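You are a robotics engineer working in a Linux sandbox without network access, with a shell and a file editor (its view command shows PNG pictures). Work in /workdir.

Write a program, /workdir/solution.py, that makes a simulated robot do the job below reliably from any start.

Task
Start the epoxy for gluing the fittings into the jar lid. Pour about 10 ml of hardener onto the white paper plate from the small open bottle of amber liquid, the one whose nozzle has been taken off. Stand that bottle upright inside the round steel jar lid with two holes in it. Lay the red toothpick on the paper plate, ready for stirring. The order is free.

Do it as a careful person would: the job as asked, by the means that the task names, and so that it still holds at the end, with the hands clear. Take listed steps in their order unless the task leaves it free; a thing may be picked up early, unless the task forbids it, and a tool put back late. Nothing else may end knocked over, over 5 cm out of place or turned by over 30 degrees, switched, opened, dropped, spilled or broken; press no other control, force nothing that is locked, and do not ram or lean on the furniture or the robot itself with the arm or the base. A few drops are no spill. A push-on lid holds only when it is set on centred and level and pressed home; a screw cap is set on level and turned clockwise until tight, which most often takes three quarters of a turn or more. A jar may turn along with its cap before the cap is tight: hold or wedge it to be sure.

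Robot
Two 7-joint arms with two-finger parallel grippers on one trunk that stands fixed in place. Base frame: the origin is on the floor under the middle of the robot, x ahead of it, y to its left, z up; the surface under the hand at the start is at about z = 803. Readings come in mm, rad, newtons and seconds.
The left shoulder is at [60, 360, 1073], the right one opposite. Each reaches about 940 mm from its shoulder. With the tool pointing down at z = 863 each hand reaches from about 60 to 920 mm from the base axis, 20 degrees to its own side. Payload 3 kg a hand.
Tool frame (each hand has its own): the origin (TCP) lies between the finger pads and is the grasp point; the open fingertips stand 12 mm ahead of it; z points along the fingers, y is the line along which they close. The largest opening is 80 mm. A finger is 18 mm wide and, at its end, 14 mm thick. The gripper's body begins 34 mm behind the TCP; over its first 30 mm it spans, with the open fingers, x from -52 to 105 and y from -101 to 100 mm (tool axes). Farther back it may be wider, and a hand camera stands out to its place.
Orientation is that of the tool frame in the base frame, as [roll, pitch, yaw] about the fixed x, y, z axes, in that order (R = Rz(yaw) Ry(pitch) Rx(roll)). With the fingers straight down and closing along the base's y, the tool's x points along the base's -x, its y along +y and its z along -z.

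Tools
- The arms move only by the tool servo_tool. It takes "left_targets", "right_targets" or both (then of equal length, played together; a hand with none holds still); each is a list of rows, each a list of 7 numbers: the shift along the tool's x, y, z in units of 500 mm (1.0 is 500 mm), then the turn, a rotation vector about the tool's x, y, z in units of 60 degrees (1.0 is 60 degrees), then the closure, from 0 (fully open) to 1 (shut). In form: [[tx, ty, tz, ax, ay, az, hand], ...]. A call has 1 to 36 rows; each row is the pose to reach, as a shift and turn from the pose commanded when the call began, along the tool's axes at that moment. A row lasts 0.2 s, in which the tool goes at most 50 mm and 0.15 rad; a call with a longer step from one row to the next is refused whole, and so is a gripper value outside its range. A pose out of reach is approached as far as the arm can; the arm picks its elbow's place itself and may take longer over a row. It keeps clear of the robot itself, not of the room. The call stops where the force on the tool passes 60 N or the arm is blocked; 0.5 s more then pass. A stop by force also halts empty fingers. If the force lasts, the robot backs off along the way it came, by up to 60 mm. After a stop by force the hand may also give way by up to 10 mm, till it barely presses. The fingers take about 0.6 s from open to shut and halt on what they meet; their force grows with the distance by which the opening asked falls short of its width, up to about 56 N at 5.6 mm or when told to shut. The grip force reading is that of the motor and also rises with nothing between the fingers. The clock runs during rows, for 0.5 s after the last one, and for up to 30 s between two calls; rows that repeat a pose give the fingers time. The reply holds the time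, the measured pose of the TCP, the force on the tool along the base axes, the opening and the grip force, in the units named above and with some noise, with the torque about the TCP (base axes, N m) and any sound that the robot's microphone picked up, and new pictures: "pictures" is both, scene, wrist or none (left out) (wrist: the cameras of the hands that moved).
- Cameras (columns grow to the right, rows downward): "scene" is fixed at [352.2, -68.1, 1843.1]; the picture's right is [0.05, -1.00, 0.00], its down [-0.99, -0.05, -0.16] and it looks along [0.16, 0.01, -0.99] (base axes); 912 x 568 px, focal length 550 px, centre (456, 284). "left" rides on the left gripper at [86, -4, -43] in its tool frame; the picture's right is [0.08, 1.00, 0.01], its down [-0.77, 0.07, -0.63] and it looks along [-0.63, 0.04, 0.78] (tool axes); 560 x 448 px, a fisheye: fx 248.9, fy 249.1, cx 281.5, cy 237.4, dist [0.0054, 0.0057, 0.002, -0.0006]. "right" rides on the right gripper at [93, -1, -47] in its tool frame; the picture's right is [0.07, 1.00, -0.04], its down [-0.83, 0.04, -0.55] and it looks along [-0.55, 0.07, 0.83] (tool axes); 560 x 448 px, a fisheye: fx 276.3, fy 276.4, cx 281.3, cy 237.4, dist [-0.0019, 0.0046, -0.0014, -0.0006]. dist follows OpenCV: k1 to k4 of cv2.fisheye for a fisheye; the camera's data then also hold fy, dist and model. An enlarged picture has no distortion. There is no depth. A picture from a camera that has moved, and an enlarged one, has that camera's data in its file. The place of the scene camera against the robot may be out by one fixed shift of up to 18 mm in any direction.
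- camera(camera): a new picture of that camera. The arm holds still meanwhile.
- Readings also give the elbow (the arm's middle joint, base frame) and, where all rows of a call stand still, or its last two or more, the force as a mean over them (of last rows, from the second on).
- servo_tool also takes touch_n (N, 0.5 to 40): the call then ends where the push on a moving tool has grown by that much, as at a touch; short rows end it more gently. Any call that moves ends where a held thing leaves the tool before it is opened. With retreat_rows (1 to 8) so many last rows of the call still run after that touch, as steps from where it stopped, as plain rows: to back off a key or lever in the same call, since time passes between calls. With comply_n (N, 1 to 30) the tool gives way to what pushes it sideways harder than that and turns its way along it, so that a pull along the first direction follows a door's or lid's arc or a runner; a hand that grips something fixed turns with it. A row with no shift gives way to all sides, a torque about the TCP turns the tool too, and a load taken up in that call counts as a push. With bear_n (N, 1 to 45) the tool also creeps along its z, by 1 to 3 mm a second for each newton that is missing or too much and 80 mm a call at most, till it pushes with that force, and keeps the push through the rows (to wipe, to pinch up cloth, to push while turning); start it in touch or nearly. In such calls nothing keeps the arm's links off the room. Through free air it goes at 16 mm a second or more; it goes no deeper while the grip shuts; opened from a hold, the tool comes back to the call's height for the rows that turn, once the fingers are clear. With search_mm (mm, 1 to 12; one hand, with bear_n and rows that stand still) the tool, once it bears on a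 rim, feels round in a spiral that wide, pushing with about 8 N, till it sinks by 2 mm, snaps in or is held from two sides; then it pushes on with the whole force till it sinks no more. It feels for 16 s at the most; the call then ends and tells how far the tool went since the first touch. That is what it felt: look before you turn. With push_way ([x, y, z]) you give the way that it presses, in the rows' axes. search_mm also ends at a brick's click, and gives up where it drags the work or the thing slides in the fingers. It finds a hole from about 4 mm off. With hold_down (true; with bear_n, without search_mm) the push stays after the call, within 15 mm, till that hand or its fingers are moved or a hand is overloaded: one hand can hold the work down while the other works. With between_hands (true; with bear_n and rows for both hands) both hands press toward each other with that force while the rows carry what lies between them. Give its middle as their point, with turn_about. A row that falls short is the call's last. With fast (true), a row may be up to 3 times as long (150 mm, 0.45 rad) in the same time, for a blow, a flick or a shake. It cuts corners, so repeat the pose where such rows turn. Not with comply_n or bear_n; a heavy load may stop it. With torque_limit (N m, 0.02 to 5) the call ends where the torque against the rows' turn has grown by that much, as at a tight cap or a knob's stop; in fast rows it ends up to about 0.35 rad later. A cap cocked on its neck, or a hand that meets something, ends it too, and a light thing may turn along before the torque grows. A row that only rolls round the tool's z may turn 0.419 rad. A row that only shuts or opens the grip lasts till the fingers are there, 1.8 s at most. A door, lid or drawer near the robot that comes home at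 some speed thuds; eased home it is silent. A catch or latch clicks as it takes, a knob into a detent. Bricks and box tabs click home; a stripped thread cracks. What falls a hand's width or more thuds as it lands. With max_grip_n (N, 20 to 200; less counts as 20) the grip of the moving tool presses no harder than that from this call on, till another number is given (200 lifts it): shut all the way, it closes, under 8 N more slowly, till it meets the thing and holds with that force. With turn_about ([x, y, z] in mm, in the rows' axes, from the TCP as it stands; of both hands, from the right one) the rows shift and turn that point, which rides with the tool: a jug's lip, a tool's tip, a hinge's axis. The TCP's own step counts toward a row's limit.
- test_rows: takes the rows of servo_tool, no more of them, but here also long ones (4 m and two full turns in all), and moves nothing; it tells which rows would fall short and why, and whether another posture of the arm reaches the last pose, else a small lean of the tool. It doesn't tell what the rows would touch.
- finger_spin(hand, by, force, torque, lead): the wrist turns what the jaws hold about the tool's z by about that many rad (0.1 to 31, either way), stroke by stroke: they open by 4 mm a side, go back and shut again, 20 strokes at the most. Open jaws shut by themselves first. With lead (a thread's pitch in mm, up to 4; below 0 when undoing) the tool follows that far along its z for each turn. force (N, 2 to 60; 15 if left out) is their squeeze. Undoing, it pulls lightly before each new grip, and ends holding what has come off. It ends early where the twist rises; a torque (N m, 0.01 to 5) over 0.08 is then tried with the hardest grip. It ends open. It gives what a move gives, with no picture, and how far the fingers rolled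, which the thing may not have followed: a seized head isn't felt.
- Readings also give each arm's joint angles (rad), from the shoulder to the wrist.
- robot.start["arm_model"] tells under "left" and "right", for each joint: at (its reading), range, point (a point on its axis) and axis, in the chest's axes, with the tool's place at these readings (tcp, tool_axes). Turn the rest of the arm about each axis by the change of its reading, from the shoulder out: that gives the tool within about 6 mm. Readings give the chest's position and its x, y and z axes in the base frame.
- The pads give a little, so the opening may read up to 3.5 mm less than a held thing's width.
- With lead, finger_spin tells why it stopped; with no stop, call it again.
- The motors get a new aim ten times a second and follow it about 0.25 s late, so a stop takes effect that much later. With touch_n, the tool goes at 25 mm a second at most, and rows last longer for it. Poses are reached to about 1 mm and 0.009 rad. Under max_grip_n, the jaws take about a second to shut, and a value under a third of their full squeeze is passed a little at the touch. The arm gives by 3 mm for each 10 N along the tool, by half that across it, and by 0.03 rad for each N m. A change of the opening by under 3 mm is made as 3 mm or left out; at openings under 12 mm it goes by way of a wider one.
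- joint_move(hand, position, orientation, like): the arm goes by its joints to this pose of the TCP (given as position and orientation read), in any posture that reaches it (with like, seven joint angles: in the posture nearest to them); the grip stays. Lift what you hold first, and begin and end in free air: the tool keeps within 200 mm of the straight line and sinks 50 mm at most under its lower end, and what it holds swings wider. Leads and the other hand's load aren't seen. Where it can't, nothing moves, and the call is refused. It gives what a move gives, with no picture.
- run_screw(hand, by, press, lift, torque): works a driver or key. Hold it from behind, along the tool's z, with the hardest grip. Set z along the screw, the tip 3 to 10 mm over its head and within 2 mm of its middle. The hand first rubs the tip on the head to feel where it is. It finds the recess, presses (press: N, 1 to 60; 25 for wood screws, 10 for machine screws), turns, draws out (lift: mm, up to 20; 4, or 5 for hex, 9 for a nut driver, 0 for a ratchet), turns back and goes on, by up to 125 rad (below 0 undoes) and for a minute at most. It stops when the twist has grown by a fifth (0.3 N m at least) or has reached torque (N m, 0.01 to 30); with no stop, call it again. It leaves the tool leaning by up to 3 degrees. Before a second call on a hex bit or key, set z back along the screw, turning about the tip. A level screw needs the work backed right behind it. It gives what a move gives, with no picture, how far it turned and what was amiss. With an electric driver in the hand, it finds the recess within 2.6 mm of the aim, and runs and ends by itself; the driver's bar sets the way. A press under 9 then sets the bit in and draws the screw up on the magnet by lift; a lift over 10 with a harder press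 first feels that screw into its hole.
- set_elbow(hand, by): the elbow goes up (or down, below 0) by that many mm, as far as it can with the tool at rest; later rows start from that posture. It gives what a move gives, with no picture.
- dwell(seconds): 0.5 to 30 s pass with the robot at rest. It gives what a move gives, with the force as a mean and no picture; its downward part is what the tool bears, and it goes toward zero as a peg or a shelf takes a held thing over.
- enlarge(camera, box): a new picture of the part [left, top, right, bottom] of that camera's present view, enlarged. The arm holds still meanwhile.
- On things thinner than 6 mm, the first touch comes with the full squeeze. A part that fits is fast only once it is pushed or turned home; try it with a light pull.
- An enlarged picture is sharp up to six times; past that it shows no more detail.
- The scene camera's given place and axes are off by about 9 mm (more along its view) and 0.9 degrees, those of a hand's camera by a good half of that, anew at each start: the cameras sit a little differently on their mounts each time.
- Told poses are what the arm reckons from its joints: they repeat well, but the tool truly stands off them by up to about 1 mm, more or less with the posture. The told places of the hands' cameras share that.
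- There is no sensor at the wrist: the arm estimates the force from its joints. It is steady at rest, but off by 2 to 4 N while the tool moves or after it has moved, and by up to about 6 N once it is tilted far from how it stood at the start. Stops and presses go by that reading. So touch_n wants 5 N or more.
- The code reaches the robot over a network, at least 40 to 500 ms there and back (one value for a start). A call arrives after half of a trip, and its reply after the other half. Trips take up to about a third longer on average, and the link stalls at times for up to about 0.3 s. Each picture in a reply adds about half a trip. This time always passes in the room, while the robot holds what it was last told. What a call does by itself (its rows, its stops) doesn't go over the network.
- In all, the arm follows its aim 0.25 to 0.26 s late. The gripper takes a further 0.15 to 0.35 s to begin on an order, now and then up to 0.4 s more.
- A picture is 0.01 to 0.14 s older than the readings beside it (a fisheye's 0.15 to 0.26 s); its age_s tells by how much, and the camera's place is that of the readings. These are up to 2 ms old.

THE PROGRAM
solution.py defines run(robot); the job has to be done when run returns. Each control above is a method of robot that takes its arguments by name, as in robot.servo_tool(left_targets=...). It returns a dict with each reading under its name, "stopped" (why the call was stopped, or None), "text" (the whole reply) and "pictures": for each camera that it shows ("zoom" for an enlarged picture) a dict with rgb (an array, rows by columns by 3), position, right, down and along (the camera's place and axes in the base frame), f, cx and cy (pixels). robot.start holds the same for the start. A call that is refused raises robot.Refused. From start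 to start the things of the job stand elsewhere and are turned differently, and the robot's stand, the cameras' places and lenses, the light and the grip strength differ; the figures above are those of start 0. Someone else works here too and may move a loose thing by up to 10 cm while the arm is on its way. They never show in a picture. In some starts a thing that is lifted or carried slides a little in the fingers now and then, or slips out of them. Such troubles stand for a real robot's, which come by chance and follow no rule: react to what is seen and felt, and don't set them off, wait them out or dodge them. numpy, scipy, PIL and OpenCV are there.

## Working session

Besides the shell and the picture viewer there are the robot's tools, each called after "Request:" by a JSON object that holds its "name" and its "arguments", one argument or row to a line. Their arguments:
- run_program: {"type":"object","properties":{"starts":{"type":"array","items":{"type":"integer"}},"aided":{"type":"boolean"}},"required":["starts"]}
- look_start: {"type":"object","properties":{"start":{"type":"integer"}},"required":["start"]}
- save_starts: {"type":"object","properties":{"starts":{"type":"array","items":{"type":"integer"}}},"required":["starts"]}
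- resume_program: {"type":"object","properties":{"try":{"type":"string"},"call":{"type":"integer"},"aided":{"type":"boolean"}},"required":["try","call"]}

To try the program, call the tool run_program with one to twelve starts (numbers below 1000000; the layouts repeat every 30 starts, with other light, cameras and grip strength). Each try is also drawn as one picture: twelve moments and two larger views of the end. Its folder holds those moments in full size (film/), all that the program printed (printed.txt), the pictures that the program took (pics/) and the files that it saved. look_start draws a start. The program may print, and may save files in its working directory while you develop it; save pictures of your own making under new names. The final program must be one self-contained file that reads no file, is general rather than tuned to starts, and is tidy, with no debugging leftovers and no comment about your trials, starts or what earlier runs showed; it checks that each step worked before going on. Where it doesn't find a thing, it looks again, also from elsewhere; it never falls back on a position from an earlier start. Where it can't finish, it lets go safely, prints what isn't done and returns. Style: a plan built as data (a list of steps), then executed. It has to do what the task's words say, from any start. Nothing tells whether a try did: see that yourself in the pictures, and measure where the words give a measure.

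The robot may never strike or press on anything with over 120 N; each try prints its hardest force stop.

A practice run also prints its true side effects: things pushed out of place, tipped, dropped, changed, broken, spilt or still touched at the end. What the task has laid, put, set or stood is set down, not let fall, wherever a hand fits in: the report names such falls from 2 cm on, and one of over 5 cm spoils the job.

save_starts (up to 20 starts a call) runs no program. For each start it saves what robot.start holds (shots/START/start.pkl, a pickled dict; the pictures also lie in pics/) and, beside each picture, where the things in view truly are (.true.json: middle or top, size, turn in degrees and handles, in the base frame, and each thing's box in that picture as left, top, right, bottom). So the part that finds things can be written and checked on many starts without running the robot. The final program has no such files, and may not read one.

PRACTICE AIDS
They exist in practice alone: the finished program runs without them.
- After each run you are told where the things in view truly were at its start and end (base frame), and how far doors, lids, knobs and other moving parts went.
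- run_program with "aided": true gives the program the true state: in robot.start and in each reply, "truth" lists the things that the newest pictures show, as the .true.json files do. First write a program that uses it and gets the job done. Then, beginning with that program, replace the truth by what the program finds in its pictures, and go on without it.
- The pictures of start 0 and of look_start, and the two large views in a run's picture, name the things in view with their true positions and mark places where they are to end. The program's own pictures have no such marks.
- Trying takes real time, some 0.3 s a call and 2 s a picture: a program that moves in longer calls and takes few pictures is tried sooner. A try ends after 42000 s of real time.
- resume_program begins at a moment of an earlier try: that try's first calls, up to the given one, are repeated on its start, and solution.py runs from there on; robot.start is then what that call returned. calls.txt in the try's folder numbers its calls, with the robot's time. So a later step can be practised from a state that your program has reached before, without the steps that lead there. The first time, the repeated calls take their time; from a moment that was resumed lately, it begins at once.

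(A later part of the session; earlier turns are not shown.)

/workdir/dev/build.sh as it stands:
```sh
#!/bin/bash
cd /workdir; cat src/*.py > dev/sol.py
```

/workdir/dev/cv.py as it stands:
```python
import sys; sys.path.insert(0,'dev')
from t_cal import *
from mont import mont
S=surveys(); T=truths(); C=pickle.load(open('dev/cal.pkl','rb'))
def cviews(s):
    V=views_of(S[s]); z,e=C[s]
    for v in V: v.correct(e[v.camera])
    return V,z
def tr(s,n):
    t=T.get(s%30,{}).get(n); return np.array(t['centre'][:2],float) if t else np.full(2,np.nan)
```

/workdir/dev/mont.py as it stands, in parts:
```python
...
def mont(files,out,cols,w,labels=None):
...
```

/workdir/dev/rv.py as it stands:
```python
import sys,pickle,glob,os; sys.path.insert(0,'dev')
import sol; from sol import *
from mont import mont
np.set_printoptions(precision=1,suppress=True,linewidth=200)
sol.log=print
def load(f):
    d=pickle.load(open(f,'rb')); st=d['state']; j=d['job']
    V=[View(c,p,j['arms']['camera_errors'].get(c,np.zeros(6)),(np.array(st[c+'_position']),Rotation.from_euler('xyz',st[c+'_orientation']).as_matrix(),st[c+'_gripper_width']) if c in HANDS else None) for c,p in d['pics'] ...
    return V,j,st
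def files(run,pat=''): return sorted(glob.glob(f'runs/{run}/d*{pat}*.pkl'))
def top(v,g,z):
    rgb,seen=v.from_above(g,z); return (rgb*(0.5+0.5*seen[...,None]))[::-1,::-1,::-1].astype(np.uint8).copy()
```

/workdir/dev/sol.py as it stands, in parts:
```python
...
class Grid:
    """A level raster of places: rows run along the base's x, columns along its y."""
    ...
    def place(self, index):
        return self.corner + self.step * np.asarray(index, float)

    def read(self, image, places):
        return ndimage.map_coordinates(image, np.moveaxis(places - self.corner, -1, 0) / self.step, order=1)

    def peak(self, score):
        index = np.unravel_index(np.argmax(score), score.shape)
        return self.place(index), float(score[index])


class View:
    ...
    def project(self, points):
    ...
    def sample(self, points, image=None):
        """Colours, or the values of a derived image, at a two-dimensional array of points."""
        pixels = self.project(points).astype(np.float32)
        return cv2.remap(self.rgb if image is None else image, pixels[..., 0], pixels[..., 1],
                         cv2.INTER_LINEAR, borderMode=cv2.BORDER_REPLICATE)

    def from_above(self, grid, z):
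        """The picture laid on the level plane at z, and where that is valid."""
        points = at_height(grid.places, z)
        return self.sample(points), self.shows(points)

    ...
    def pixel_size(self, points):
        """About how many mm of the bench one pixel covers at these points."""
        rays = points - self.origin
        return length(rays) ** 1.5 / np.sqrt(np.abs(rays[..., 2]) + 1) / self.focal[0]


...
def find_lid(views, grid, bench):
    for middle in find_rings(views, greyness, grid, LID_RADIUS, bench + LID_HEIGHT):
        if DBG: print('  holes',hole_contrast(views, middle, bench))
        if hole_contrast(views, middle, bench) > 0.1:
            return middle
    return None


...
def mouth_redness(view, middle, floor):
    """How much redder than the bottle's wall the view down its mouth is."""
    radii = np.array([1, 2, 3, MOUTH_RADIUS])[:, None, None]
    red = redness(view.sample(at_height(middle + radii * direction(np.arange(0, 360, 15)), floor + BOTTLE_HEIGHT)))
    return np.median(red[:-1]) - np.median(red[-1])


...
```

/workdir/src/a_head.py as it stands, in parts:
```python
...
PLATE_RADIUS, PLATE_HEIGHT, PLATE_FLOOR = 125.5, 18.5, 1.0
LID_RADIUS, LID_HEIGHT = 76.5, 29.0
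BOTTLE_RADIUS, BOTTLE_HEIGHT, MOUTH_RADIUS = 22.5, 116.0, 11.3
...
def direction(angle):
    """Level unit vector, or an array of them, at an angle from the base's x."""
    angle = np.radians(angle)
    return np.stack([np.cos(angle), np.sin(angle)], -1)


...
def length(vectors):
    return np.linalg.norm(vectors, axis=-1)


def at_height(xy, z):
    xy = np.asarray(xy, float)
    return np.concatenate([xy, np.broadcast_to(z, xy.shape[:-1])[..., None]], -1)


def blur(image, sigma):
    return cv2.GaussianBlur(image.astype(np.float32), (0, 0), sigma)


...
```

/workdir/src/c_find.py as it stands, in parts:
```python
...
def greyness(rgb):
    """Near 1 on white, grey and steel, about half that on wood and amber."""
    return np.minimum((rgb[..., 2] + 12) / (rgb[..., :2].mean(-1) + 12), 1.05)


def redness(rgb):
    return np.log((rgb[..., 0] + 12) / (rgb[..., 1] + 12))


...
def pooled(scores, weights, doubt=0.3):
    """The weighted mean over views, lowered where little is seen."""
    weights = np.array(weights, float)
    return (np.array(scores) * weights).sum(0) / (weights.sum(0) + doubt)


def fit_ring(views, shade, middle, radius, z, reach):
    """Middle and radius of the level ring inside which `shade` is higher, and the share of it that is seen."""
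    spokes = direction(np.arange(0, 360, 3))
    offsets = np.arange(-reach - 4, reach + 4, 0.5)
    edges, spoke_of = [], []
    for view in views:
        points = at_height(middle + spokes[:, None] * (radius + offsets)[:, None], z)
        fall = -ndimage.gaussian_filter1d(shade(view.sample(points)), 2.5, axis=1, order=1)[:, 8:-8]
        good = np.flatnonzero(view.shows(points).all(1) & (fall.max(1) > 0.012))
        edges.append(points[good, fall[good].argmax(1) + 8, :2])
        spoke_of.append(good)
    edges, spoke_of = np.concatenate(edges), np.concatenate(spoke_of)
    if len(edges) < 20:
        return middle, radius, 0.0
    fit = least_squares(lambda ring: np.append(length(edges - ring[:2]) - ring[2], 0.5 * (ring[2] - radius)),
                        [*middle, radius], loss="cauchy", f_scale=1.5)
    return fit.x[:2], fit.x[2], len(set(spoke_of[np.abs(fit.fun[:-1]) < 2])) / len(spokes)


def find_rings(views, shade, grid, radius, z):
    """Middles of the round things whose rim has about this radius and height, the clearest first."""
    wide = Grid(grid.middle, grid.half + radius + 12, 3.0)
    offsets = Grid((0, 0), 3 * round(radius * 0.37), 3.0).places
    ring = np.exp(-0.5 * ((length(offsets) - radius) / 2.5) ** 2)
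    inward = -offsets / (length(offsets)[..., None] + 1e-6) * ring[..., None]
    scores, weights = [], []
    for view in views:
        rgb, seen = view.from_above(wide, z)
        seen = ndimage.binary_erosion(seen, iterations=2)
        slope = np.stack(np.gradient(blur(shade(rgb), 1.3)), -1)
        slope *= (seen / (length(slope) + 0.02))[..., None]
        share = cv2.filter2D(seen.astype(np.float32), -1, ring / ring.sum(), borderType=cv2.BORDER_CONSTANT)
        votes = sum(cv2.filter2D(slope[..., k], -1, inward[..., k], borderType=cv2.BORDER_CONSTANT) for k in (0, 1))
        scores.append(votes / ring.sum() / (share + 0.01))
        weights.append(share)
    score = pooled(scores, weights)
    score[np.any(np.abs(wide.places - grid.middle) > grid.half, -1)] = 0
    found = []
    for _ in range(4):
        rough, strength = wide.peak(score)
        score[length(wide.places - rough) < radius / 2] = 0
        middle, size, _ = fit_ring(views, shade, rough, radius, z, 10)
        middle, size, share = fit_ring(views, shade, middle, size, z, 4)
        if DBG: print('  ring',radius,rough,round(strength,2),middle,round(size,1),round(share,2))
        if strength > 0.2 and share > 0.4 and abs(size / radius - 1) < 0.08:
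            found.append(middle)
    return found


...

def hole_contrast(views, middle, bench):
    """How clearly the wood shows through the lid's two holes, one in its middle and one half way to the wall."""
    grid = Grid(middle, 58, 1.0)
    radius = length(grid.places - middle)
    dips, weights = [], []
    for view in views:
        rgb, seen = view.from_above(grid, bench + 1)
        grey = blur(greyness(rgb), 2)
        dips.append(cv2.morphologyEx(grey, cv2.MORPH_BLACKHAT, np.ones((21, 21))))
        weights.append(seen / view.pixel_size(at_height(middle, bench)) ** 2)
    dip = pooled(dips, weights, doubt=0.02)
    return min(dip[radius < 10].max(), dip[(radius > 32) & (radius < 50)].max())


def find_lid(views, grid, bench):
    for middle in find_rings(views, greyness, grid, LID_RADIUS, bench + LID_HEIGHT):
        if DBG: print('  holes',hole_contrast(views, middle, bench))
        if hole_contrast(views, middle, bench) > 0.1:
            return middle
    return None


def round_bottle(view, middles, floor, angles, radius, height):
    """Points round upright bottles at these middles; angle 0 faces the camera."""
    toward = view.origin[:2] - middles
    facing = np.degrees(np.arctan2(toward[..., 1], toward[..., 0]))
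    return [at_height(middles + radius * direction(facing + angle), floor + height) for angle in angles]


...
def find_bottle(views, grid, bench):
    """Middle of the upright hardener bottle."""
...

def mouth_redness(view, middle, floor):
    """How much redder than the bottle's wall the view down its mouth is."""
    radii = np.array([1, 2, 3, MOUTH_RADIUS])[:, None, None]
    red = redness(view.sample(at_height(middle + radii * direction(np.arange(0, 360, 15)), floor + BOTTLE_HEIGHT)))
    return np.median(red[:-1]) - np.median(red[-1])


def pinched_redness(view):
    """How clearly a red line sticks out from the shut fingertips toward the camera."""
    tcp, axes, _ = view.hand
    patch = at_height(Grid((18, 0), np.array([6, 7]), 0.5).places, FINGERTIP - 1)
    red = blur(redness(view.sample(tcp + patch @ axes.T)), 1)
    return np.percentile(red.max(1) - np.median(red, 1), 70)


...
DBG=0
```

```bash
cd /workdir && ls runs | tail -14; for s in 6 9 13 18 21 22 27 38 2 23 24 26; do echo "== $s"; grep -h "mouth" runs/017_start$s/log.txt | head -4; cat runs/017_start$s/printed.txt | head -5; done; ls runs/017_start6 | head -50; cat dev/pm.py dev/mont.py
```

```text
016_start15
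016_start4
017_start13
017_start18
017_start2
017_start21
017_start22
017_start23
017_start24
017_start26
017_start27
017_start38
017_start6
017_start9
== 6
mouth 0.010710053
mouth 0.011735834
mouth 0.08509498
take_bottle failed: no amber liquid shows between the fingers
take_bottle failed: no amber liquid shows between the fingers
take_bottle failed: no amber liquid shows between the fingers
Not done: pour, stand, lay
== 9
mouth 0.06290164
mouth 0.020355264
mouth 0.034445602
take_bottle failed: no amber liquid shows between the fingers
take_bottle failed: no amber liquid shows between the fingers
take_bottle failed: no amber liquid shows between the fingers
Not done: pour, stand, lay
== 13
mouth 0.3156718
== 18
mouth 0.24247983
== 21
mouth 0.3147136
== 22
mouth 0.2323941
== 27
mouth 0.23313485
== 38
mouth 0.28759083
mouth 0.27079436
== 2
mouth 0.3174169
Not done: stand
== 23
mouth 0.22208945
Not done: stand
== 24
mouth 0.15638396
Not done: stand
== 26
mouth 0.26188225
mouth 0.2000087
mouth 0.22436768
stand_in_lid failed: the lid is not where it was
stand_in_lid failed: the lid is not where it was
stand_in_lid failed: the lid is not where it was
Not done: stand, lay
calls.txt
d001_survey.pkl
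d002_survey.pkl
d003_survey.pkl
d004_survey.pkl
d006_take_bottle.pkl
d007_take_bottle.pkl
d013_survey.pkl
d014_survey.pkl
d015_survey.pkl
d016_survey.pkl
d018_take_bottle.pkl
d019_take_bottle.pkl
d025_survey.pkl
d026_survey.pkl
d027_survey.pkl
d028_survey.pkl
d030_take_bottle.pkl
d031_take_bottle.pkl
d037_survey.pkl
d038_survey.pkl
d039_survey.pkl
d040_survey.pkl
film
film.png
log.txt
pics
printed.txt
solution.py
import sys,pickle,glob,os,cv2
sys.path.insert(0,'dev')
from mont import mont
# pm.py out cols width pkl...
ims=[];lab=[]
for f in sys.argv[4:]:
    d=pickle.load(open(f,'rb'))
    for c,p in d['pics'].items():
        ims.append(p['rgb'][:,:,::-1].copy()); lab.append(os.path.basename(f)[:-4]+' %.1f'%d['state']['clock'])
mont(ims,sys.argv[1],int(sys.argv[2]),int(sys.argv[3]),lab)
import sys,cv2,numpy as np
def mont(files,out,cols,w,labels=None):
    ims=[]
    for i,f in enumerate(files):
        im=cv2.imread(f) if isinstance(f,str) else f
        h=int(im.shape[0]*w/im.shape[1]); im=cv2.resize(im,(w,h),interpolation=cv2.INTER_AREA if w<im.shape[1] else cv2.INTER_CUBIC)
        lab=labels[i] if labels else (f[-32:] if isinstance(f,str) else str(i))
        cv2.putText(im,lab,(3,14),0,0.45,(0,0,0),3);cv2.putText(im,lab,(3,14),0,0.45,(0,255,255),1)
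        ims.append(im)
    H=max(i.shape[0] for i in ims)
    ims=[np.pad(i,((0,H-i.shape[0]),(0,0),(0,0))) for i in ims]
    while len(ims)%cols: ims.append(np.zeros_like(ims[0]))
    cv2.imwrite(out,np.vstack([np.hstack(ims[i:i+cols]) for i in range(0,len(ims),cols)]))
if __name__=='__main__':
    mont(sys.argv[4:],sys.argv[1],int(sys.argv[2]),int(sys.argv[3]))
```

```bash
cd /workdir && cat > dev/t_mouth.py <<'E'
from rv import *
ims=[];lab=[]
for s in sys.argv[1:]:
    fs=files(s,'take_bottle')
    for f in fs[1:2]:
        V,j,st=load(f); v=V[0]; p=j['places']['bottle']
        im=v.rgb[...,::-1].astype(np.uint8).copy()
        c=v.project(at_height(p,j['bench']+BOTTLE_HEIGHT))
        k=3; x0,y0=int(c[0])-90,int(c[1])-90
        x0=max(x0,0);y0=max(y0,0)
        im=cv2.resize(im[y0:y0+180,x0:x0+180],None,fx=k,fy=k)
        for r in (3,MOUTH_RADIUS):
            for q in v.project(at_height(p+r*direction(np.arange(0,360,30)),j['bench']+BOTTLE_HEIGHT)):
                cv2.circle(im,(int((q[0]-x0)*k),int((q[1]-y0)*k)),2,(0,255,0),-1)
        ims.append(im); lab.append(s+' %.2f'%mouth_redness(v,p,j['bench']))
mont(ims,'/tmp/m.png',4,330,lab)
E
python3 -c "
import sys;sys.path.insert(0,'dev');sys.argv=['']+['017_start%d'%s for s in (6,9,13,18,21,24,26,22)];exec(open('dev/t_mouth.py').read())"
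```

```text
(no output)
```

View /tmp/m.png

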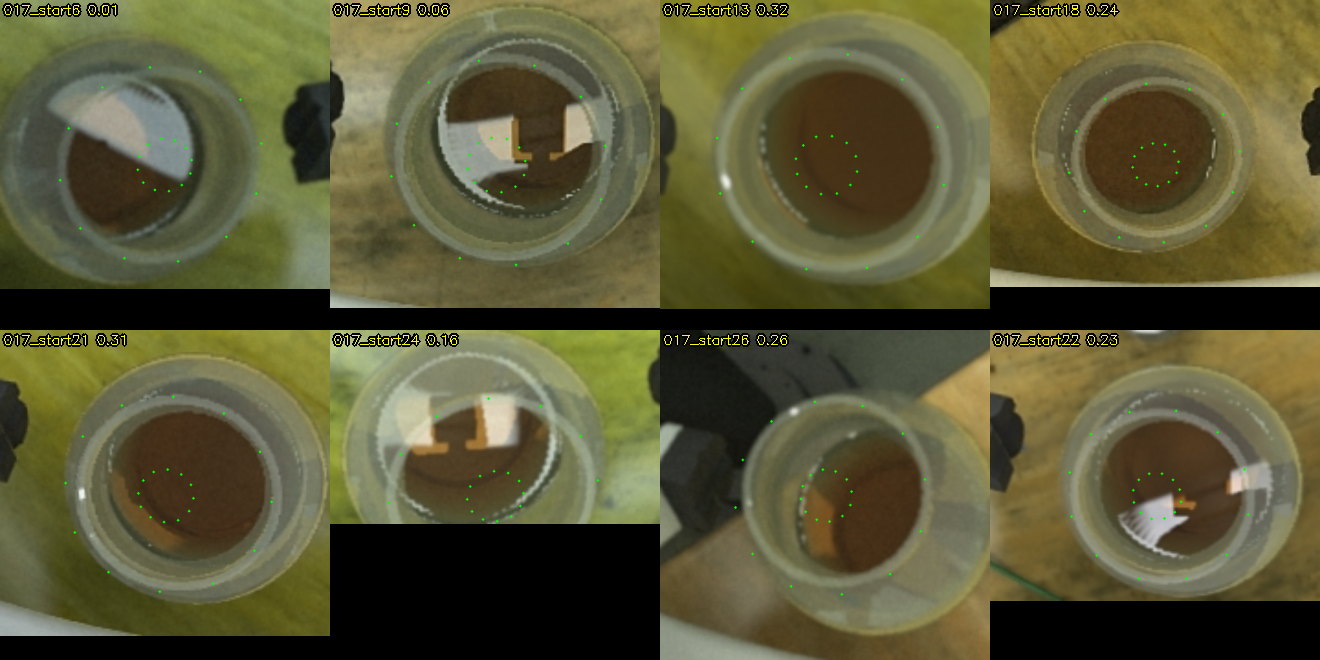

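```bash
cd /workdir && python3 - <<'E'
import re
p='src/c_find.py'; s=open(p).read()
old=s[s.index('def mouth_redness'):s.index('def pinched_redness')]
new='''def mouth_redness(view, middle, floor):
    """How much redder than the bottle's wall the view down its mouth is, where no lamp is mirrored in it."""
    radii = np.array([2, 4, 6, 8, MOUTH_RADIUS + 1])[:, None, None]
    red = redness(view.sample(at_height(middle + radii * direction(np.arange(0, 360, 15)), floor + BOTTLE_HEIGHT)))
    return np.percentile(red[:-1], 85) - np.median(red[-1])


'''
open(p,'w').write(s.replace(old,new))
E
bash dev/build.sh; cat > dev/t_mouth2.py <<'E'
import sys; sys.path.insert(0,'dev')
from rv import *
for d in sorted(glob.glob('runs/01[4-7]_*')):
    fs=files(os.path.basename(d),'take_bottle')
    for f in fs[1:2]:
        try: V,j,st=load(f)
        except Exception as e: continue
        p=j['places']['bottle']; print(d,'%.2f'%mouth_redness(V[0],p,j['bench']), ['%.2f'%mouth_redness(V[0],p+o,j['bench']) for o in ([30,0],[0,30],[-30,0],[0,-30])])
E
python3 dev/t_mouth2.py; grep -v "^   #" runs/017_start26/log.txt | cut -c1-260 | head -30; python3 dev/pm.py /tmp/m.png 3 440 $(ls runs/017_start26/d*stand_in_lid.pkl | head -2) $(ls runs/017_start2/d*survey.pkl | tail -4| head -2)
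```

```text
runs/014_start0 0.31 ['-0.01', '0.02', '-0.02', '0.02']
runs/014_start3 0.30 ['0.07', '0.04', '0.01', '0.02']
runs/016_start1 0.28 ['0.07', '0.01', '0.07', '0.00']
runs/016_start12 0.02 ['-0.00', '0.00', '0.01', '0.00']
runs/016_start15 0.25 ['0.03', '0.01', '0.00', '-0.00']
runs/016_start4 0.28 ['0.05', '0.01', '0.01', '0.01']
runs/017_start13 0.29 ['0.02', '0.02', '0.03', '0.01']
runs/017_start18 0.24 ['0.00', '0.01', '0.04', '0.10']
runs/017_start2 0.32 ['0.04', '0.01', '0.04', '0.01']
runs/017_start21 0.32 ['0.02', '0.01', '0.03', '0.00']
runs/017_start22 0.25 ['0.09', '-0.01', '0.05', '0.04']
runs/017_start23 0.23 ['0.03', '0.02', '0.00', '0.02']
runs/017_start24 0.25 ['0.03', '0.03', '0.02', '0.01']
runs/017_start26 0.33 ['0.18', '0.05', '0.02', '0.07']
runs/017_start27 0.23 ['0.08', '0.02', '0.03', '0.01']
runs/017_start38 0.29 ['0.01', '0.01', '-0.00', '0.00']
runs/017_start6 0.26 ['0.01', '0.01', '0.04', '0.01']
runs/017_start9 0.20 ['0.01', '0.02', '0.01', '0.00']
survey
= survey  794.9764167290197 {'plate': array([725.6, -59.2]), 'lid': array([ 418.8, -303.7]), 'bottle': array([406.5, 154.5]), 'toothpick': array([527.3, -38. , -40.1])} ['pour', 'stand', 'lay']
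take_bottle right
mouth 0.26188225
= take_bottle 
pour right
measure_puddle right
ring [727.4 -58.5] 123.04545810817496 0.4083333333333333
= measure_puddle True ml 0.00
measure_puddle right
ring [727.5 -58.3] 123.04610009648954 0.39166666666666666
= measure_puddle True ml 0.00
= pour 
stand_in_lid right
stand_in_lid FAILED Failed('the lid is not where it was')
let_go
stand_bottle right [ 587. -451.]
= stand_bottle 
= let_go 
survey
= survey  794.9764167290197 {'plate': array([725.6, -59.1]), 'lid': array([ 418.8, -303.8]), 'bottle': array([ 587., -449.]), 'toothpick': array([526.6, -37.5, -40.3])} ['stand', 'lay']
take_bottle right
mouth 0.2000087
= take_bottle 
stand_in_lid right
stand_in_lid FAILED Failed('the lid is not where it was')
let_go
stand_bottle right [ 608. -325.]
= stand_bottle 
= let_go 
```

View /tmp/m.png

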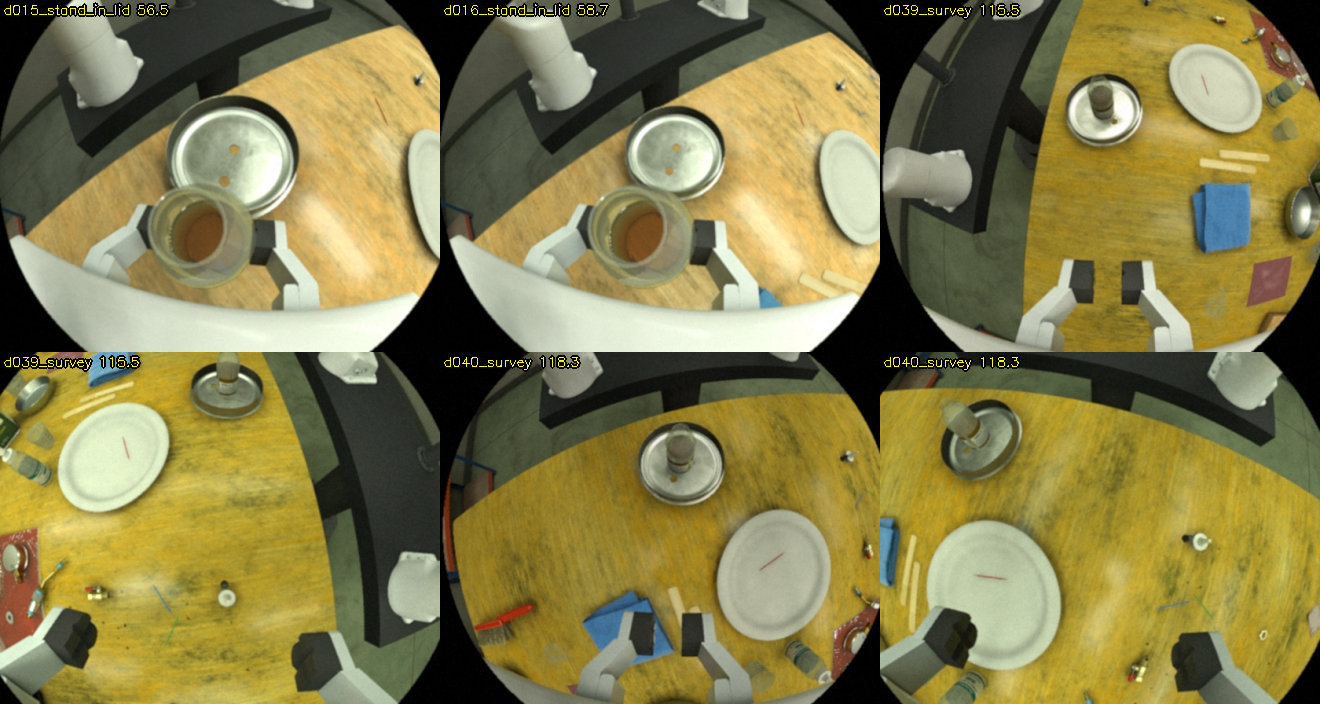

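```bash
cd /workdir && cat > dev/t_lid.py <<'E'
import sys; sys.path.insert(0,'dev')
from rv import *
sol.DBG=int(os.environ.get('DBG',0))
for d in sorted(glob.glob('runs/'+sys.argv[1])):
    fs=files(os.path.basename(d),'stand_in_lid')
    for f in fs[:2]:
        V,j,st=load(f); p=j['places']['lid']
        print(f,p); r=find_lid(V,Grid(p,115,2.0),j['bench']); print('   ->',None if r is None else r-p)
E
DBG=1 python3 dev/t_lid.py '01[67]_*' | cut -c1-150 | awk '/ring/{n++; if(n>2) next} /^runs/{n=0} {print}'; grep -n "take_bottle" -A6 runs/016_start12/log.txt | cut -c1-200 | head -14
```

```text
runs/016_start1/d046_stand_in_lid.pkl [ 466.1 -370.6]
  ring 76.5 [ 469.6 -385.1] 0.42 [ 464.4 -382.2] 72.3 0.38
  ring 76.5 [ 574.6 -376.1] 0.16 [ 574.6 -376.1] 76.5 0.0
   -> None
runs/016_start1/d047_stand_in_lid.pkl [ 464.6 -382.5]
  ring 76.5 [ 465.1 -376. ] 0.41 [ 459.3 -374.7] 75.7 0.55
  ring 76.5 [ 477.1 -415. ] 0.19 [ 463.4 -385. ] 71.4 0.28
  holes 0.5123234216131862
   -> [-5.3  7.9]
runs/016_start12/d047_stand_in_lid.pkl [730.9  90.7]
  ring 76.5 [731.4  94.2] 0.49 [730.9  94.5] 76.4 0.62
  ring 76.5 [725.4 139.2] 0.18 [730.4 107.3] 70.5 0.37
  holes 0.20181734278079683
   -> [-0.1  3.8]
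runs/016_start4/d046_stand_in_lid.pkl [ 533.7 -291.4]
  ring 76.5 [ 534.2 -287.9] 0.49 [ 533.  -290.3] 76.2 0.68
  ring 76.5 [ 534.2 -230.9] 0.13 [ 534.2 -230.9] 76.5 0.0
  holes 0.26866075983028603
   -> [-0.7  1.2]
runs/017_start13/d015_stand_in_lid.pkl [ 482.  -393.8]
  ring 76.5 [ 479.5 -393.3] 0.53 [ 480.4 -395.1] 76.9 0.59
  ring 76.5 [ 485.5 -432.3] 0.26 [ 485.8 -424. ] 68.6 0.11
  holes 0.42525534496373074
   -> [-1.6 -1.3]
runs/017_start18/d015_stand_in_lid.pkl [ 523.5 -356.7]
  ring 76.5 [ 527.  -359.2] 0.5 [ 525.6 -360. ] 76.5 0.67
  ring 76.5 [ 527.  -398.2] 0.17 [ 523.8 -386.2] 72.1 0.18
  holes 0.3000504040429763
   -> [ 2.1 -3.3]
runs/017_start2/d015_stand_in_lid.pkl [ 475.6 -139.4]
  ring 76.5 [ 479.1 -141.9] 0.57 [ 478.1 -142.3] 76.3 0.57
  ring 76.5 [ 590.1 -189.9] 0.19 [ 590.1 -189.9] 76.5 0.0
  holes 0.4769917231506032
   -> [ 2.5 -2.9]
runs/017_start21/d015_stand_in_lid.pkl [ 380.6 -424.9]
  ring 76.5 [ 384.1 -442.4] 0.42 [ 381.  -439.3] 71.6 0.52
  ring 76.5 [ 363.1 -409.4] 0.19 [ 374.3 -429.7] 76.1 0.51
  holes 0.03934437655440312
   -> None
runs/017_start21/d016_stand_in_lid.pkl [ 380.6 -424.9]
  ring 76.5 [ 381.1 -436.4] 0.49 [ 376.3 -433.3] 78.6 0.57
  ring 76.5 [ 396.1 -472.4] 0.15 [ 380.4 -439.5] 74.0 0.63
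  holes 0.426155853634522
   -> [-4.3 -8.4]
runs/017_start22/d015_stand_in_lid.pkl [ 477.5 -304.9]
  ring 76.5 [ 478.  -301.4] 0.57 [ 477.7 -302.7] 76.1 0.62
  ring 76.5 [ 478.  -250.4] 0.13 [ 478.  -250.4] 76.5 0.0
  holes 0.4447639054665622
   -> [0.3 2.2]
runs/017_start23/d015_stand_in_lid.pkl [680.6 -41.1]
  ring 76.5 [684.1 -43.6] 0.47 [682.9 -41.5] 76.0 0.44
  ring 76.5 [693.1 -82.6] 0.21 [683.8 -55.8] 71.0 0.6
  holes 0.1644167675117566
   -> [ 2.3 -0.4]
runs/017_start24/d015_stand_in_lid.pkl [ 433.2 -129. ]
  ring 76.5 [ 436.7 -125.5] 0.52 [ 432.2 -128.3] 76.5 0.47
  ring 76.5 [481.7 -83.5] 0.2 [481.7 -83.5] 76.5 0.0
  holes 0.4538551042169767
   -> [-1.   0.7]
runs/017_start26/d015_stand_in_lid.pkl [ 418.8 -303.7]
  ring 76.5 [ 431.3 -315.2] 0.41 [ 428.6 -311.3] 72.0 0.41
  ring 76.5 [ 401.3 -291.2] 0.16 [ 418.2 -303.8] 75.0 0.49
  holes 0.017206603527694854
   -> None
runs/017_start26/d016_stand_in_lid.pkl [ 418.8 -303.7]
  ring 76.5 [ 431.3 -312.2] 0.47 [ 428.2 -311.3] 74.5 0.51
  ring 76.5 [ 446.3 -255.2] 0.14 [ 446.3 -255.2] 76.5 0.0
  holes 0.021933539292311094
   -> None
runs/017_start27/d015_stand_in_lid.pkl [742.4 118.2]
  ring 76.5 [742.9 121.7] 0.56 [742.8 120.1] 76.8 0.58
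  ring 76.5 [718.9 160.7] 0.17 [741.7 125.2] 76.3 0.44
  holes 0.3035208486990896
   -> [0.3 1.9]
runs/017_start38/d024_stand_in_lid.pkl [792.2  80.3]
  ring 76.5 [792.7  83.8] 0.5 [793.   81.4] 76.2 0.56
  ring 76.5 [831.7  77.8] 0.15 [794.5  82.4] 77.9 0.52
  holes 0.2197874224639959
   -> [0.8 1.1]
15:take_bottle left
16-   #5 servo_tool t=20.1 (31) rx5 [480.1, -560.5, 1100.0] F[-0.3, -0.6, 1.0] w79.9 g0.1 q[-0.316, -0.061, -0.325, 2.07, 0.463, 1.527, 0.822] 
17-   #6 servo_tool t=22.9 (34) lx11 [461.1, 533.9, 882.9] F[-1.5, -2.3, 0.3] w79.9 g0.1 q[-0.456, 0.511, -0.202, 1.974, 0.565, 1.663, 0.284] 
18-find bottle
19-= find 
20-   #7 servo_tool t=24.6 (35) lx5 [477.9, 580.5, 943.4] F[-1.1, -2.3, -0.3] w79.9 g0.1 q[-0.501, 0.506, -0.225, 1.799, 0.536, 1.833, 0.339] 
21-find bottle
--
26:= take_bottle 
27-   #11 servo_tool t=36.8 (52) lx14 [520.2, 0.9, 966.4] F[-1.6, -2.2, -1.5] w43.2 g24.6 q[0.18, 0.202, 0.321, 2.264, 1.524, 0.817, 0.833] 
28-   #12 servo_tool t=40.2 (57) rx14 [518.9, -190.3, 939.9] F[0.3, -0.1, 1.5] w79.9 g0.1 q[-0.016, 0.237, -0.01, 2.389, 1.417, 1.36, 0.524] 
29-   #13 enlarge t=40.2 (58)  | 3.46 times; it has an f, cx and cy of its own 
30-   #14 servo_tool t=44.2 (63) rx12 [481.0, -558.9, 1100.1] F[0.3, 1.0, 2.6] w79.9 g0.0 q[-0.314, -0.058, -0.323, 2.066, 0.464, 1.531, 0.824] 
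31-pour left
```

```bash
cd /workdir && python3 - <<'E'
p='src/c_find.py'; s=open(p).read()
old=s[s.index('def hole_contrast'):s.index('def round_bottle')]
new='''def middle_hole(views, rough, bench):
    """Where wood shows through steel near this place, if it also shows through a second hole half way to the wall."""
    grid = Grid(rough, 75, 1.0)
    dips, weights = [], []
    for view in views:
        rgb, seen = view.from_above(grid, bench + 1)
        dips.append(cv2.morphologyEx(blur(greyness(rgb), 2), cv2.MORPH_BLACKHAT, np.ones((21, 21))))
        weights.append(seen / view.pixel_size(at_height(rough, bench)) ** 2)
    dip = pooled(dips, weights, doubt=0.02)
    middle, first = grid.peak(dip * (length(grid.places - rough) < HOLE_GAP / 2))
    _, second = grid.peak(dip * (np.abs(length(grid.places - middle) - HOLE_GAP) < 5))
    if DBG: print('  holes',round(first,2),round(second,2),length(_-middle).round(1),length(middle-rough).round(1))
    return middle if min(first, second) > 0.1 else None


def find_lid(views, grid, bench):
    """Middle of the steel lid, which is known by its holes or by the bottle that stands over them."""
    for rough in find_rings(views, greyness, grid, LID_RADIUS, bench + LID_HEIGHT):
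        if find_bottle(views, Grid(rough, 30, 2.0), bench) is not None:
            return rough
        middle = middle_hole(views, rough, bench)
        if middle is not None:
            return middle
    return None


'''
s=s.replace(old,new).replace("share > 0.4 and abs","share > 0.3 and abs")
open(p,'w').write(s)
p='src/a_head.py'; s=open(p).read()
s=s.replace("LID_RADIUS, LID_HEIGHT = 76.5, 29.0","LID_RADIUS, LID_HEIGHT, HOLE_GAP = 76.5, 29.0, 40.0")
open(p,'w').write(s)
E
bash dev/build.sh; DBG=1 python3 dev/t_lid.py '01[67]_*' | grep -v ring | cut -c1-100 | paste - - - | cut -c1-170; cat dev/t_find.py; DBG=1 python3 dev/t_find.py l | grep -v ring | cut -c1-120 | head -80
```

```text
runs/016_start1/d046_stand_in_lid.pkl [ 466.1 -370.6]	  holes 0.56 0.5 44.1 17.2	   -> [-15.7  -1.7]
runs/016_start1/d047_stand_in_lid.pkl [ 464.6 -382.5]	  holes 0.55 0.51 44.1 9.2	   -> [-14.3   9.9]
runs/016_start12/d047_stand_in_lid.pkl [730.9  90.7]	  holes 0.2 0.11 44.9 9.2	   -> [ 6.9 -2.2]
runs/016_start4/d046_stand_in_lid.pkl [ 533.7 -291.4]	  holes 0.27 0.29 44.0 9.2	   -> [8.3 3.2]
runs/017_start13/d015_stand_in_lid.pkl [ 482.  -393.8]	  holes 0.43 0.45 44.0 9.5	   -> [7.4 1.7]
runs/017_start18/d015_stand_in_lid.pkl [ 523.5 -356.7]	  holes 0.33 0.3 44.3 7.1	   -> [-2.9 -8.3]
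runs/017_start2/d015_stand_in_lid.pkl [ 475.6 -139.4]	  holes 0.52 0.48 43.3 12.0	   -> [-5.5  6.1]
runs/017_start21/d015_stand_in_lid.pkl [ 380.6 -424.9]	  holes 0.54 0.53 43.9 19.0	   -> [-0.6  4.6]
runs/017_start21/d016_stand_in_lid.pkl [ 380.6 -424.9]	  holes 0.52 0.51 43.2 13.3	   -> [-1.3  4.6]
runs/017_start22/d015_stand_in_lid.pkl [ 477.5 -304.9]	  holes 0.48 0.44 44.1 9.8	   -> [9.3 6.2]
runs/017_start23/d015_stand_in_lid.pkl [680.6 -41.1]	  holes 0.34 0.16 44.9 8.9	   -> [-1.7  7.6]
runs/017_start24/d015_stand_in_lid.pkl [ 433.2 -129. ]	  holes 0.45 0.54 44.3 9.8	   -> [8.  4.7]
runs/017_start26/d015_stand_in_lid.pkl [ 418.8 -303.7]	  holes 0.31 0.32 42.7 19.3	   -> [ 16.7 -25.7]
runs/017_start26/d016_stand_in_lid.pkl [ 418.8 -303.7]	  holes 0.3 0.31 43.3 19.7	   -> [ 17.4 -25.7]
runs/017_start27/d015_stand_in_lid.pkl [742.4 118.2]	  holes 0.31 0.35 44.6 10.4	   -> [10.3  4.9]
runs/017_start38/d024_stand_in_lid.pkl [792.2  80.3]	  holes 0.23 0.28 44.4 12.0	   -> [ 0.8 13.1]
import sys; sys.path.insert(0,'dev')
from cv import *
sol.DBG=int(os.environ.get('DBG',0))
G=Grid(WORK_MIDDLE,WORK_HALF,3.)
F={'p':(find_plate,'paper plate'),'l':(find_lid,'steel jar lid'),'b':(find_bottle,'epoxy hardener bottle'),'t':(find_toothpick,'red toothpick')}
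res={}
for s in ([int(a) for a in sys.argv[2:]] or S):
    V,z=cviews(s); o=[]
    for k in sys.argv[1]:
        t=time.time(); r=F[k][0](V,G,z); res[s,k]=r
        o+=[k,r,None if r is None else r[:2]-tr(s,F[k][1]),'%.1fs'%(time.time()-t)]
    print(s,*o)
if len(sys.argv[1])==4 and len(sys.argv)==2: pickle.dump(res,open('dev/found.pkl','wb'))
  holes 0.23 0.24 43.9 8.5
0 l [ 422.3 -244.8] [-7.7 -3.8] 0.8s
  holes 0.42 0.38 44.0 9.2
2 l [ 469.2 -133.4] [nan nan] 0.7s
  holes 0.36 0.36 44.1 11.0
3 l [731.7 161.9] [ 8.7 -0.1] 0.7s
  holes 0.27 0.24 44.2 6.1
6 l [ 364.6 -542.6] [-1.4  8.4] 0.7s
  holes 0.29 0.28 44.0 7.0
9 l [ 525.1 -496.6] [-0.9  8.4] 0.7s
  holes 0.3 0.27 43.4 8.1
10 l [ 524.2 -387.7] [-2.8 -8.7] 0.7s
  holes 0.43 0.47 43.0 10.2
11 l [ 465.9 -222.8] [2.9 9.2] 0.7s
  holes 0.24 0.26 43.3 8.9
12 l [739.3  86.4] [nan nan] 0.7s
  holes 0.38 0.38 44.0 10.0
13 l [ 488.8 -391.3] [nan nan] 0.7s
  holes 0.01 0.03 43.6 19.4
  holes 0.36 0.32 43.0 10.0
14 l [ 431.3 -278.5] [0.3 8.5] 0.8s
  holes 0.23 0.25 44.7 5.1
15 l [738.8  -0.4] [-8.2 -1.4] 0.8s
  holes 0.31 0.29 43.8 6.4
16 l [689.   13.1] [-8.  -6.9] 0.8s
  holes 0.22 0.24 44.0 9.1
17 l [ 425.9 -224.7] [-9.1 -0.7] 0.7s
  holes 0.31 0.28 44.8 8.5
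18 l [ 520.5 -365.1] [nan nan] 0.7s
  holes 0.32 0.31 44.3 7.3
19 l [ 502.4 -384.5] [-3.6 -7.5] 0.8s
  holes 0.42 0.42 44.9 10.2
20 l [ 538.1 -256.6] [ 8.1 -2.6] 0.8s
  holes 0.48 0.39 43.2 10.0
21 l [ 379.  -420.8] [5.  7.2] 0.8s
  holes 0.44 0.41 44.1 8.9
22 l [ 485.  -300.3] [nan nan] 0.8s
  holes 0.25 0.21 43.6 9.2
23 l [679.  -32.8] [-4.   8.2] 0.8s
  holes 0.43 0.45 44.7 8.9
24 l [ 441.  -124.3] [nan nan] 0.8s
  holes 0.34 0.31 43.6 8.0
25 l [ 532.3 -335.7] [-1.7 -8.7] 0.8s
  holes 0.27 0.26 43.3 12.2
26 l [ 411.9 -294.1] [nan nan] 0.7s
  holes 0.32 0.31 44.3 11.7
27 l [753.1 122.6] [nan nan] 0.8s
  holes 0.34 0.28 43.3 11.0
28 l [ 478.9 -275.6] [-1.1  8.4] 0.8s
  holes 0.37 0.35 44.8 8.2
29 l [ 485.7 -424. ] [ 8.7 -3. ] 0.7s
  holes 0.45 0.4 44.2 9.0
31 l [ 450.7 -373.9] [-9.3 -0.9] 0.7s
  holes 0.33 0.38 44.0 9.2
34 l [ 542.5 -289.2] [8.5 0.8] 0.7s
  holes 0.0 0.14 44.0 106.1
  holes 0.28 0.32 44.0 11.0
35 l [ 441.5 -383.6] [ 8.5 -0.6] 0.8s
  holes 0.22 0.25 42.5 9.8
37 l [ 447. -218.] [-5.  7.] 0.7s
  holes 0.25 0.23 44.4 11.0
38 l [793.2  91.3] [-0.8  8.3] 0.7s
```

```bash
cd /workdir && python3 - <<'E'
p='src/c_find.py'; s=open(p).read()
old=s[s.index('def middle_hole'):s.index('def round_bottle')]
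new='''def hole_contrast(views, middle, bench):
    """How clearly the wood shows through two holes in the steel round this place."""
    grid = Grid(middle, 62, 1.0)
    dips, weights = [], []
    for view in views:
        rgb, seen = view.from_above(grid, bench + 1)
        dips.append(cv2.morphologyEx(blur(greyness(rgb), 2), cv2.MORPH_BLACKHAT, np.ones((21, 21))))
        weights.append(seen / view.pixel_size(at_height(middle, bench)) ** 2)
    dip, radius = pooled(dips, weights, doubt=0.02), length(grid.places - middle)
    hole, first = grid.peak(dip * (radius < 22))
    _, second = grid.peak(dip * (radius < 52) * (np.abs(length(grid.places - hole) - HOLE_GAP) < 4))
    return min(first, second)


def find_lid(views, grid, bench):
    """Middle of the steel lid, which is known by its holes or by the bottle that stands over them."""
    for middle in find_rings(views, greyness, grid, LID_RADIUS, bench + LID_HEIGHT, wall=LID_HEIGHT):
        if DBG: print('  holes',hole_contrast(views, middle, bench))
        if hole_contrast(views, middle, bench) > 0.1 or find_bottle(views, Grid(middle, 30, 2.0), bench) is not None:
            return middle
    return None


'''
s=s.replace(old,new)
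s=s.replace('''def fit_ring(views, shade, middle, radius, z, reach):
    """Middle and radius of the level ring inside which `shade` is higher, and the share of it that is seen."""''','''def fit_ring(views, shade, middle, radius, z, reach, wall=0.0):
    """Middle and radius of the level ring inside which `shade` is higher, and the share of it that is seen.

    Where an upright wall under the ring faces the camera, the outline is that wall's foot.
    """''')
s=s.replace('''        points = at_height(middle + spokes[:, None] * (radius + offsets)[:, None], z)
''','''        facing = spokes @ (view.origin[:2] - middle) > radius
        points = at_height(middle + spokes[:, None] * (radius + offsets)[:, None], z - wall * facing[:, None])
''')
s=s.replace("def find_rings(views, shade, grid, radius, z):","def find_rings(views, shade, grid, radius, z, wall=0.0):")
s=s.replace('''fit_ring(views, shade, rough, radius, z, 10)
        middle, size, share = fit_ring(views, shade, middle, size, z, 4)''','''fit_ring(views, shade, rough, radius, z, 12, wall)
        middle, size, share = fit_ring(views, shade, middle, size, z, 4, wall)''')
open(p,'w').write(s)
p='src/a_head.py'; s=open(p).read()
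s=s.replace("76.5, 29.0, 40.0","76.5, 29.0, 44.0")
open(p,'w').write(s)
E
bash dev/build.sh; DBG=1 python3 dev/t_lid.py '01[67]_*' | awk '/ring/{n++; if(n>1) next} /^runs/{n=0} {print}'| cut -c1-70 | paste - - - - | cut -c5-200;  DBG=1 python3 dev/t_find.py l | awk '/ring/{n++; if(n>1) next} /^[0-9]/{n=0} {print}' | cut -c1-70 | tr '\n' ' ' | sed 's/s  /s\n/g'
```

```text
/016_start1/d046_stand_in_lid.pkl [ 466.1 -370.6]	  ring 76.5 [ 469.6 -385.1] 0.42 [ 464.7 -382.3] 72.5 0.39	  holes 0.498750605102726	   -> [ -1.4 -11.8]
/016_start1/d047_stand_in_lid.pkl [ 464.6 -382.5]	  ring 76.5 [ 465.1 -376. ] 0.41 [ 459.3 -374.7] 75.7 0.55	  holes 0.5123234216131862	   -> [-5.3  7.9]
/016_start12/d047_stand_in_lid.pkl [730.9  90.7]	  ring 76.5 [731.4  94.2] 0.49 [730.9  94.5] 76.4 0.62	  holes 0.20183789178731779	   -> [-0.1  3.8]
/016_start4/d046_stand_in_lid.pkl [ 533.7 -291.4]	  ring 76.5 [ 534.2 -287.9] 0.49 [ 533.  -290.3] 76.2 0.68	  holes 0.26866075983028603	   -> [-0.7  1.2]
/017_start13/d015_stand_in_lid.pkl [ 482.  -393.8]	  ring 76.5 [ 479.5 -393.3] 0.53 [ 480.2 -394.8] 76.7 0.6	  holes 0.42552432914287563	   -> [-1.8 -1. ]
/017_start18/d015_stand_in_lid.pkl [ 523.5 -356.7]	  ring 76.5 [ 527.  -359.2] 0.5 [ 525.6 -359.9] 76.5 0.66	  holes 0.30010427440743814	   -> [ 2.  -3.2]
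/017_start2/d015_stand_in_lid.pkl [ 475.6 -139.4]	  ring 76.5 [ 479.1 -141.9] 0.57 [ 477.9 -142.3] 76.3 0.56	  holes 0.4799446099639272	   -> [ 2.3 -2.9]
/017_start21/d015_stand_in_lid.pkl [ 380.6 -424.9]	  ring 76.5 [ 384.1 -442.4] 0.42 [ 381.1 -439.3] 71.6 0.5	  holes 0.5253733149998825	   -> [  0.5 -14.5]
/017_start21/d016_stand_in_lid.pkl [ 380.6 -424.9]	  ring 76.5 [ 381.1 -436.4] 0.49 [ 374.8 -431.6] 77.3 0.57	  holes 0.512831187849881	   -> [-5.8 -6.7]
/017_start22/d015_stand_in_lid.pkl [ 477.5 -304.9]	  ring 76.5 [ 478.  -301.4] 0.57 [ 477.8 -302.7] 76.1 0.61	  holes 0.4446688935922152	   -> [0.3 2.2]
/017_start23/d015_stand_in_lid.pkl [680.6 -41.1]	  ring 76.5 [684.1 -43.6] 0.47 [682.9 -41.4] 76.0 0.43	  holes 0.16455689077461763	   -> [ 2.2 -0.3]
/017_start24/d015_stand_in_lid.pkl [ 433.2 -129. ]	  ring 76.5 [ 436.7 -125.5] 0.52 [ 432.2 -128.3] 76.5 0.47	  holes 0.4540086277671122	   -> [-1.   0.7]
/017_start26/d015_stand_in_lid.pkl [ 418.8 -303.7]	  ring 76.5 [ 431.3 -315.2] 0.41 [ 428.6 -311.3] 72.0 0.41	  holes 0.3081479102701524	   -> [ 9.7 -7.7]
/017_start26/d016_stand_in_lid.pkl [ 418.8 -303.7]	  ring 76.5 [ 431.3 -312.2] 0.47 [ 422.  -305.8] 76.8 0.47	  holes 0.2986926754346695	   -> [ 3.2 -2.2]
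/017_start27/d015_stand_in_lid.pkl [742.4 118.2]	  ring 76.5 [742.9 121.7] 0.56 [743.1 119.5] 76.6 0.57	  holes 0.3054235424961169	   -> [0.6 1.3]
/017_start38/d024_stand_in_lid.pkl [792.2  80.3]	  ring 76.5 [792.7  83.8] 0.5 [793.4  80.8] 75.9 0.57	  holes 0.23072673192641294	   -> [1.2 0.4]
  ring 76.5 [ 735.5 -335.5] 0.44 [ 739.4 -336.9] 65.9 0.71   holes 0.2259721320558619 0 l [ 434.3 -241.9] [ 4.3 -0.9] 0.8s
 ring 76.5 [ 474.5 -137.5] 0.68 [ 477.  -138.6] 80.0 1.0   holes 0.37991275525469687 2 l [ 477.  -138.6] [nan nan] 0.7s
 ring 76.5 [723.5 162.5] 0.63 [718.2 160.6] 77.0 0.98   holes 0.35747794396981686 3 l [718.2 160.6] [-4.8 -1.4] 0.8s
 ring 76.5 [ 867.5 -446.5] 0.44 [ 866.6 -435.9] 63.7 0.77   holes 0.24260189791148778 6 l [ 366.5 -545.9] [0.5 5.1] 0.8s
 ring 76.5 [ 522.5 -506.5] 0.53 [ 525.5 -500.4] 75.7 0.9   holes 0.27754286340072987 9 l [ 525.5 -500.4] [-0.5  4.6] 0.8s
 ring 76.5 [ 522.5 -377.5] 0.52 [ 523.7 -376.3] 77.2 0.93   holes 0.2721734353259716 10 l [ 523.7 -376.3] [-3.3  2.7] 0.7s
 ring 76.5 [ 462.5 -233.5] 0.68 [ 466.  -231.5] 78.6 0.97   holes 0.4315893395165805 11 l [ 466.  -231.5] [3.  0.5] 0.7s
 ring 76.5 [732.5  93.5] 0.54 [729.   90.5] 76.2 0.88   holes 0.23599330218838918 12 l [729.   90.5] [nan nan] 0.7s
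 ring 76.5 [ 480.5 -389.5] 0.59 [ 480.9 -390. ] 79.7 1.0   holes 0.3764209036640188 13 l [ 480.9 -390. ] [nan nan] 0.7s
 ring 76.5 [ 918.5 -683.5] 0.5 [ 926.1 -689. ] 70.9 0.47   holes 0.007454360115785747   holes 0.31694595973287076 14 l [ 432.7 -285.7] [1.7 1.3] 0.8s
 ring 76.5 [747.5  -5.5] 0.46 [741.4   0.3] 75.0 0.94   holes 0.2327200531597283 15 l [741.4   0.3] [-5.6 -0.7] 0.7s
 ring 76.5 [696.5  18.5] 0.63 [691.6  18.4] 77.4 0.96   holes 0.28822701918996274 16 l [691.6  18.4] [-5.4 -1.6] 0.8s
 ring 76.5 [ 435.5 -227.5] 0.46 [ 439.2 -226.5] 77.0 0.98   holes 0.22158871702471397 17 l [ 439.2 -226.5] [ 4.2 -2.5] 0.8s
 ring 76.5 [ 522.5 -356.5] 0.57 [ 524.7 -352.3] 76.8 0.97   holes 0.2854275057700126 18 l [ 524.7 -352.3] [nan nan] 0.8s
 ring 76.5 [ 507.5 -377.5] 0.52 [ 506.  -373.8] 78.7 0.88   holes 0.3092479010010389 19 l [ 506.  -373.8] [-0.   3.2] 0.8s
 ring 76.5 [ 528.5 -251.5] 0.67 [ 530.5 -252.6] 79.1 1.0   holes 0.4201055377904764 20 l [ 530.5 -252.6] [0.5 1.4] 0.8s
 ring 76.5 [ 375.5 -431.5] 0.47 [ 378.8 -424.8] 75.6 0.76   holes 0.39474414066945374 21 l [ 378.8 -424.8] [4.8 3.2] 0.8s
 ring 76.5 [ 477.5 -302.5] 0.65 [ 478.9 -302.3] 78.6 0.91   holes 0.4092357107032611 22 l [ 478.9 -302.3] [nan nan] 0.8s
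 ring 76.5 [684.5 -41.5] 0.52 [680.5 -38. ] 73.9 0.96   holes 0.20945486078007522 23 l [680.5 -38. ] [-2.5  3. ] 0.7s
 ring 76.5 [ 435.5 -128.5] 0.61 [ 434.  -128.1] 79.7 0.93   holes 0.43070828204045486 24 l [ 434.  -128.1] [nan nan] 0.7s
 ring 76.5 [ 534.5 -326.5] 0.59 [ 535.7 -325.7] 78.8 0.98   holes 0.30805081846905585 25 l [ 535.7 -325.7] [1.7 1.3] 0.7s
 ring 76.5 [ 708.5 -416.5] 0.46 [ 710.4 -419.7] 65.2 0.69   holes 0.2587940459913018 26 l [ 421.6 -302.3] [nan nan] 0.7s
 ring 76.5 [741.5 114.5] 0.6 [739.6 118.3] 76.7 0.94   holes 0.3085458093839561 27 l [739.6 118.3] [nan nan] 0.8s
 ring 76.5 [ 480.5 -284.5] 0.61 [ 481.4 -283.9] 79.4 1.0   holes 0.2768658046220292 28 l [ 481.4 -283.9] [1.4 0.1] 0.8s
 ring 76.5 [ 477.5 -419.5] 0.59 [ 478.2 -419.2] 78.7 0.99   holes 0.3490948356686697 29 l [ 478.2 -419.2] [1.2 1.8] 0.7s
 ring 76.5 [ 465.5 -374.5] 0.53 [ 461.5 -372.1] 79.4 0.85   holes 0.40213567342604734 31 l [ 461.5 -372.1] [1.5 0.9] 0.7s
 ring 76.5 [ 534.5 -290.5] 0.63 [ 536.  -288.8] 78.9 0.91   holes 0.3343932454021253 34 l [ 536.  -288.8] [2.  1.2] 0.7s
 ring 76.5 [ 753.5 -368.5] 0.44 [ 755.2 -369.1] 66.3 0.6   holes 0.2828753189611723 35 l [ 433.  -382.6] [-0.   0.4] 0.7s
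 ring 76.5 [ 450.5 -227.5] 0.53 [ 452.8 -224.5] 79.4 0.98   holes 0.2201114230849181 37 l [ 452.8 -224.5] [0.8 0.5] 0.7s
 ring 76.5 [795.5  78.5] 0.55 [791.2  78.4] 76.1 0.93   holes 0.22735324232858375 38 l [791.2  78.4] [-2.8 -4.6] 0.8s 
```

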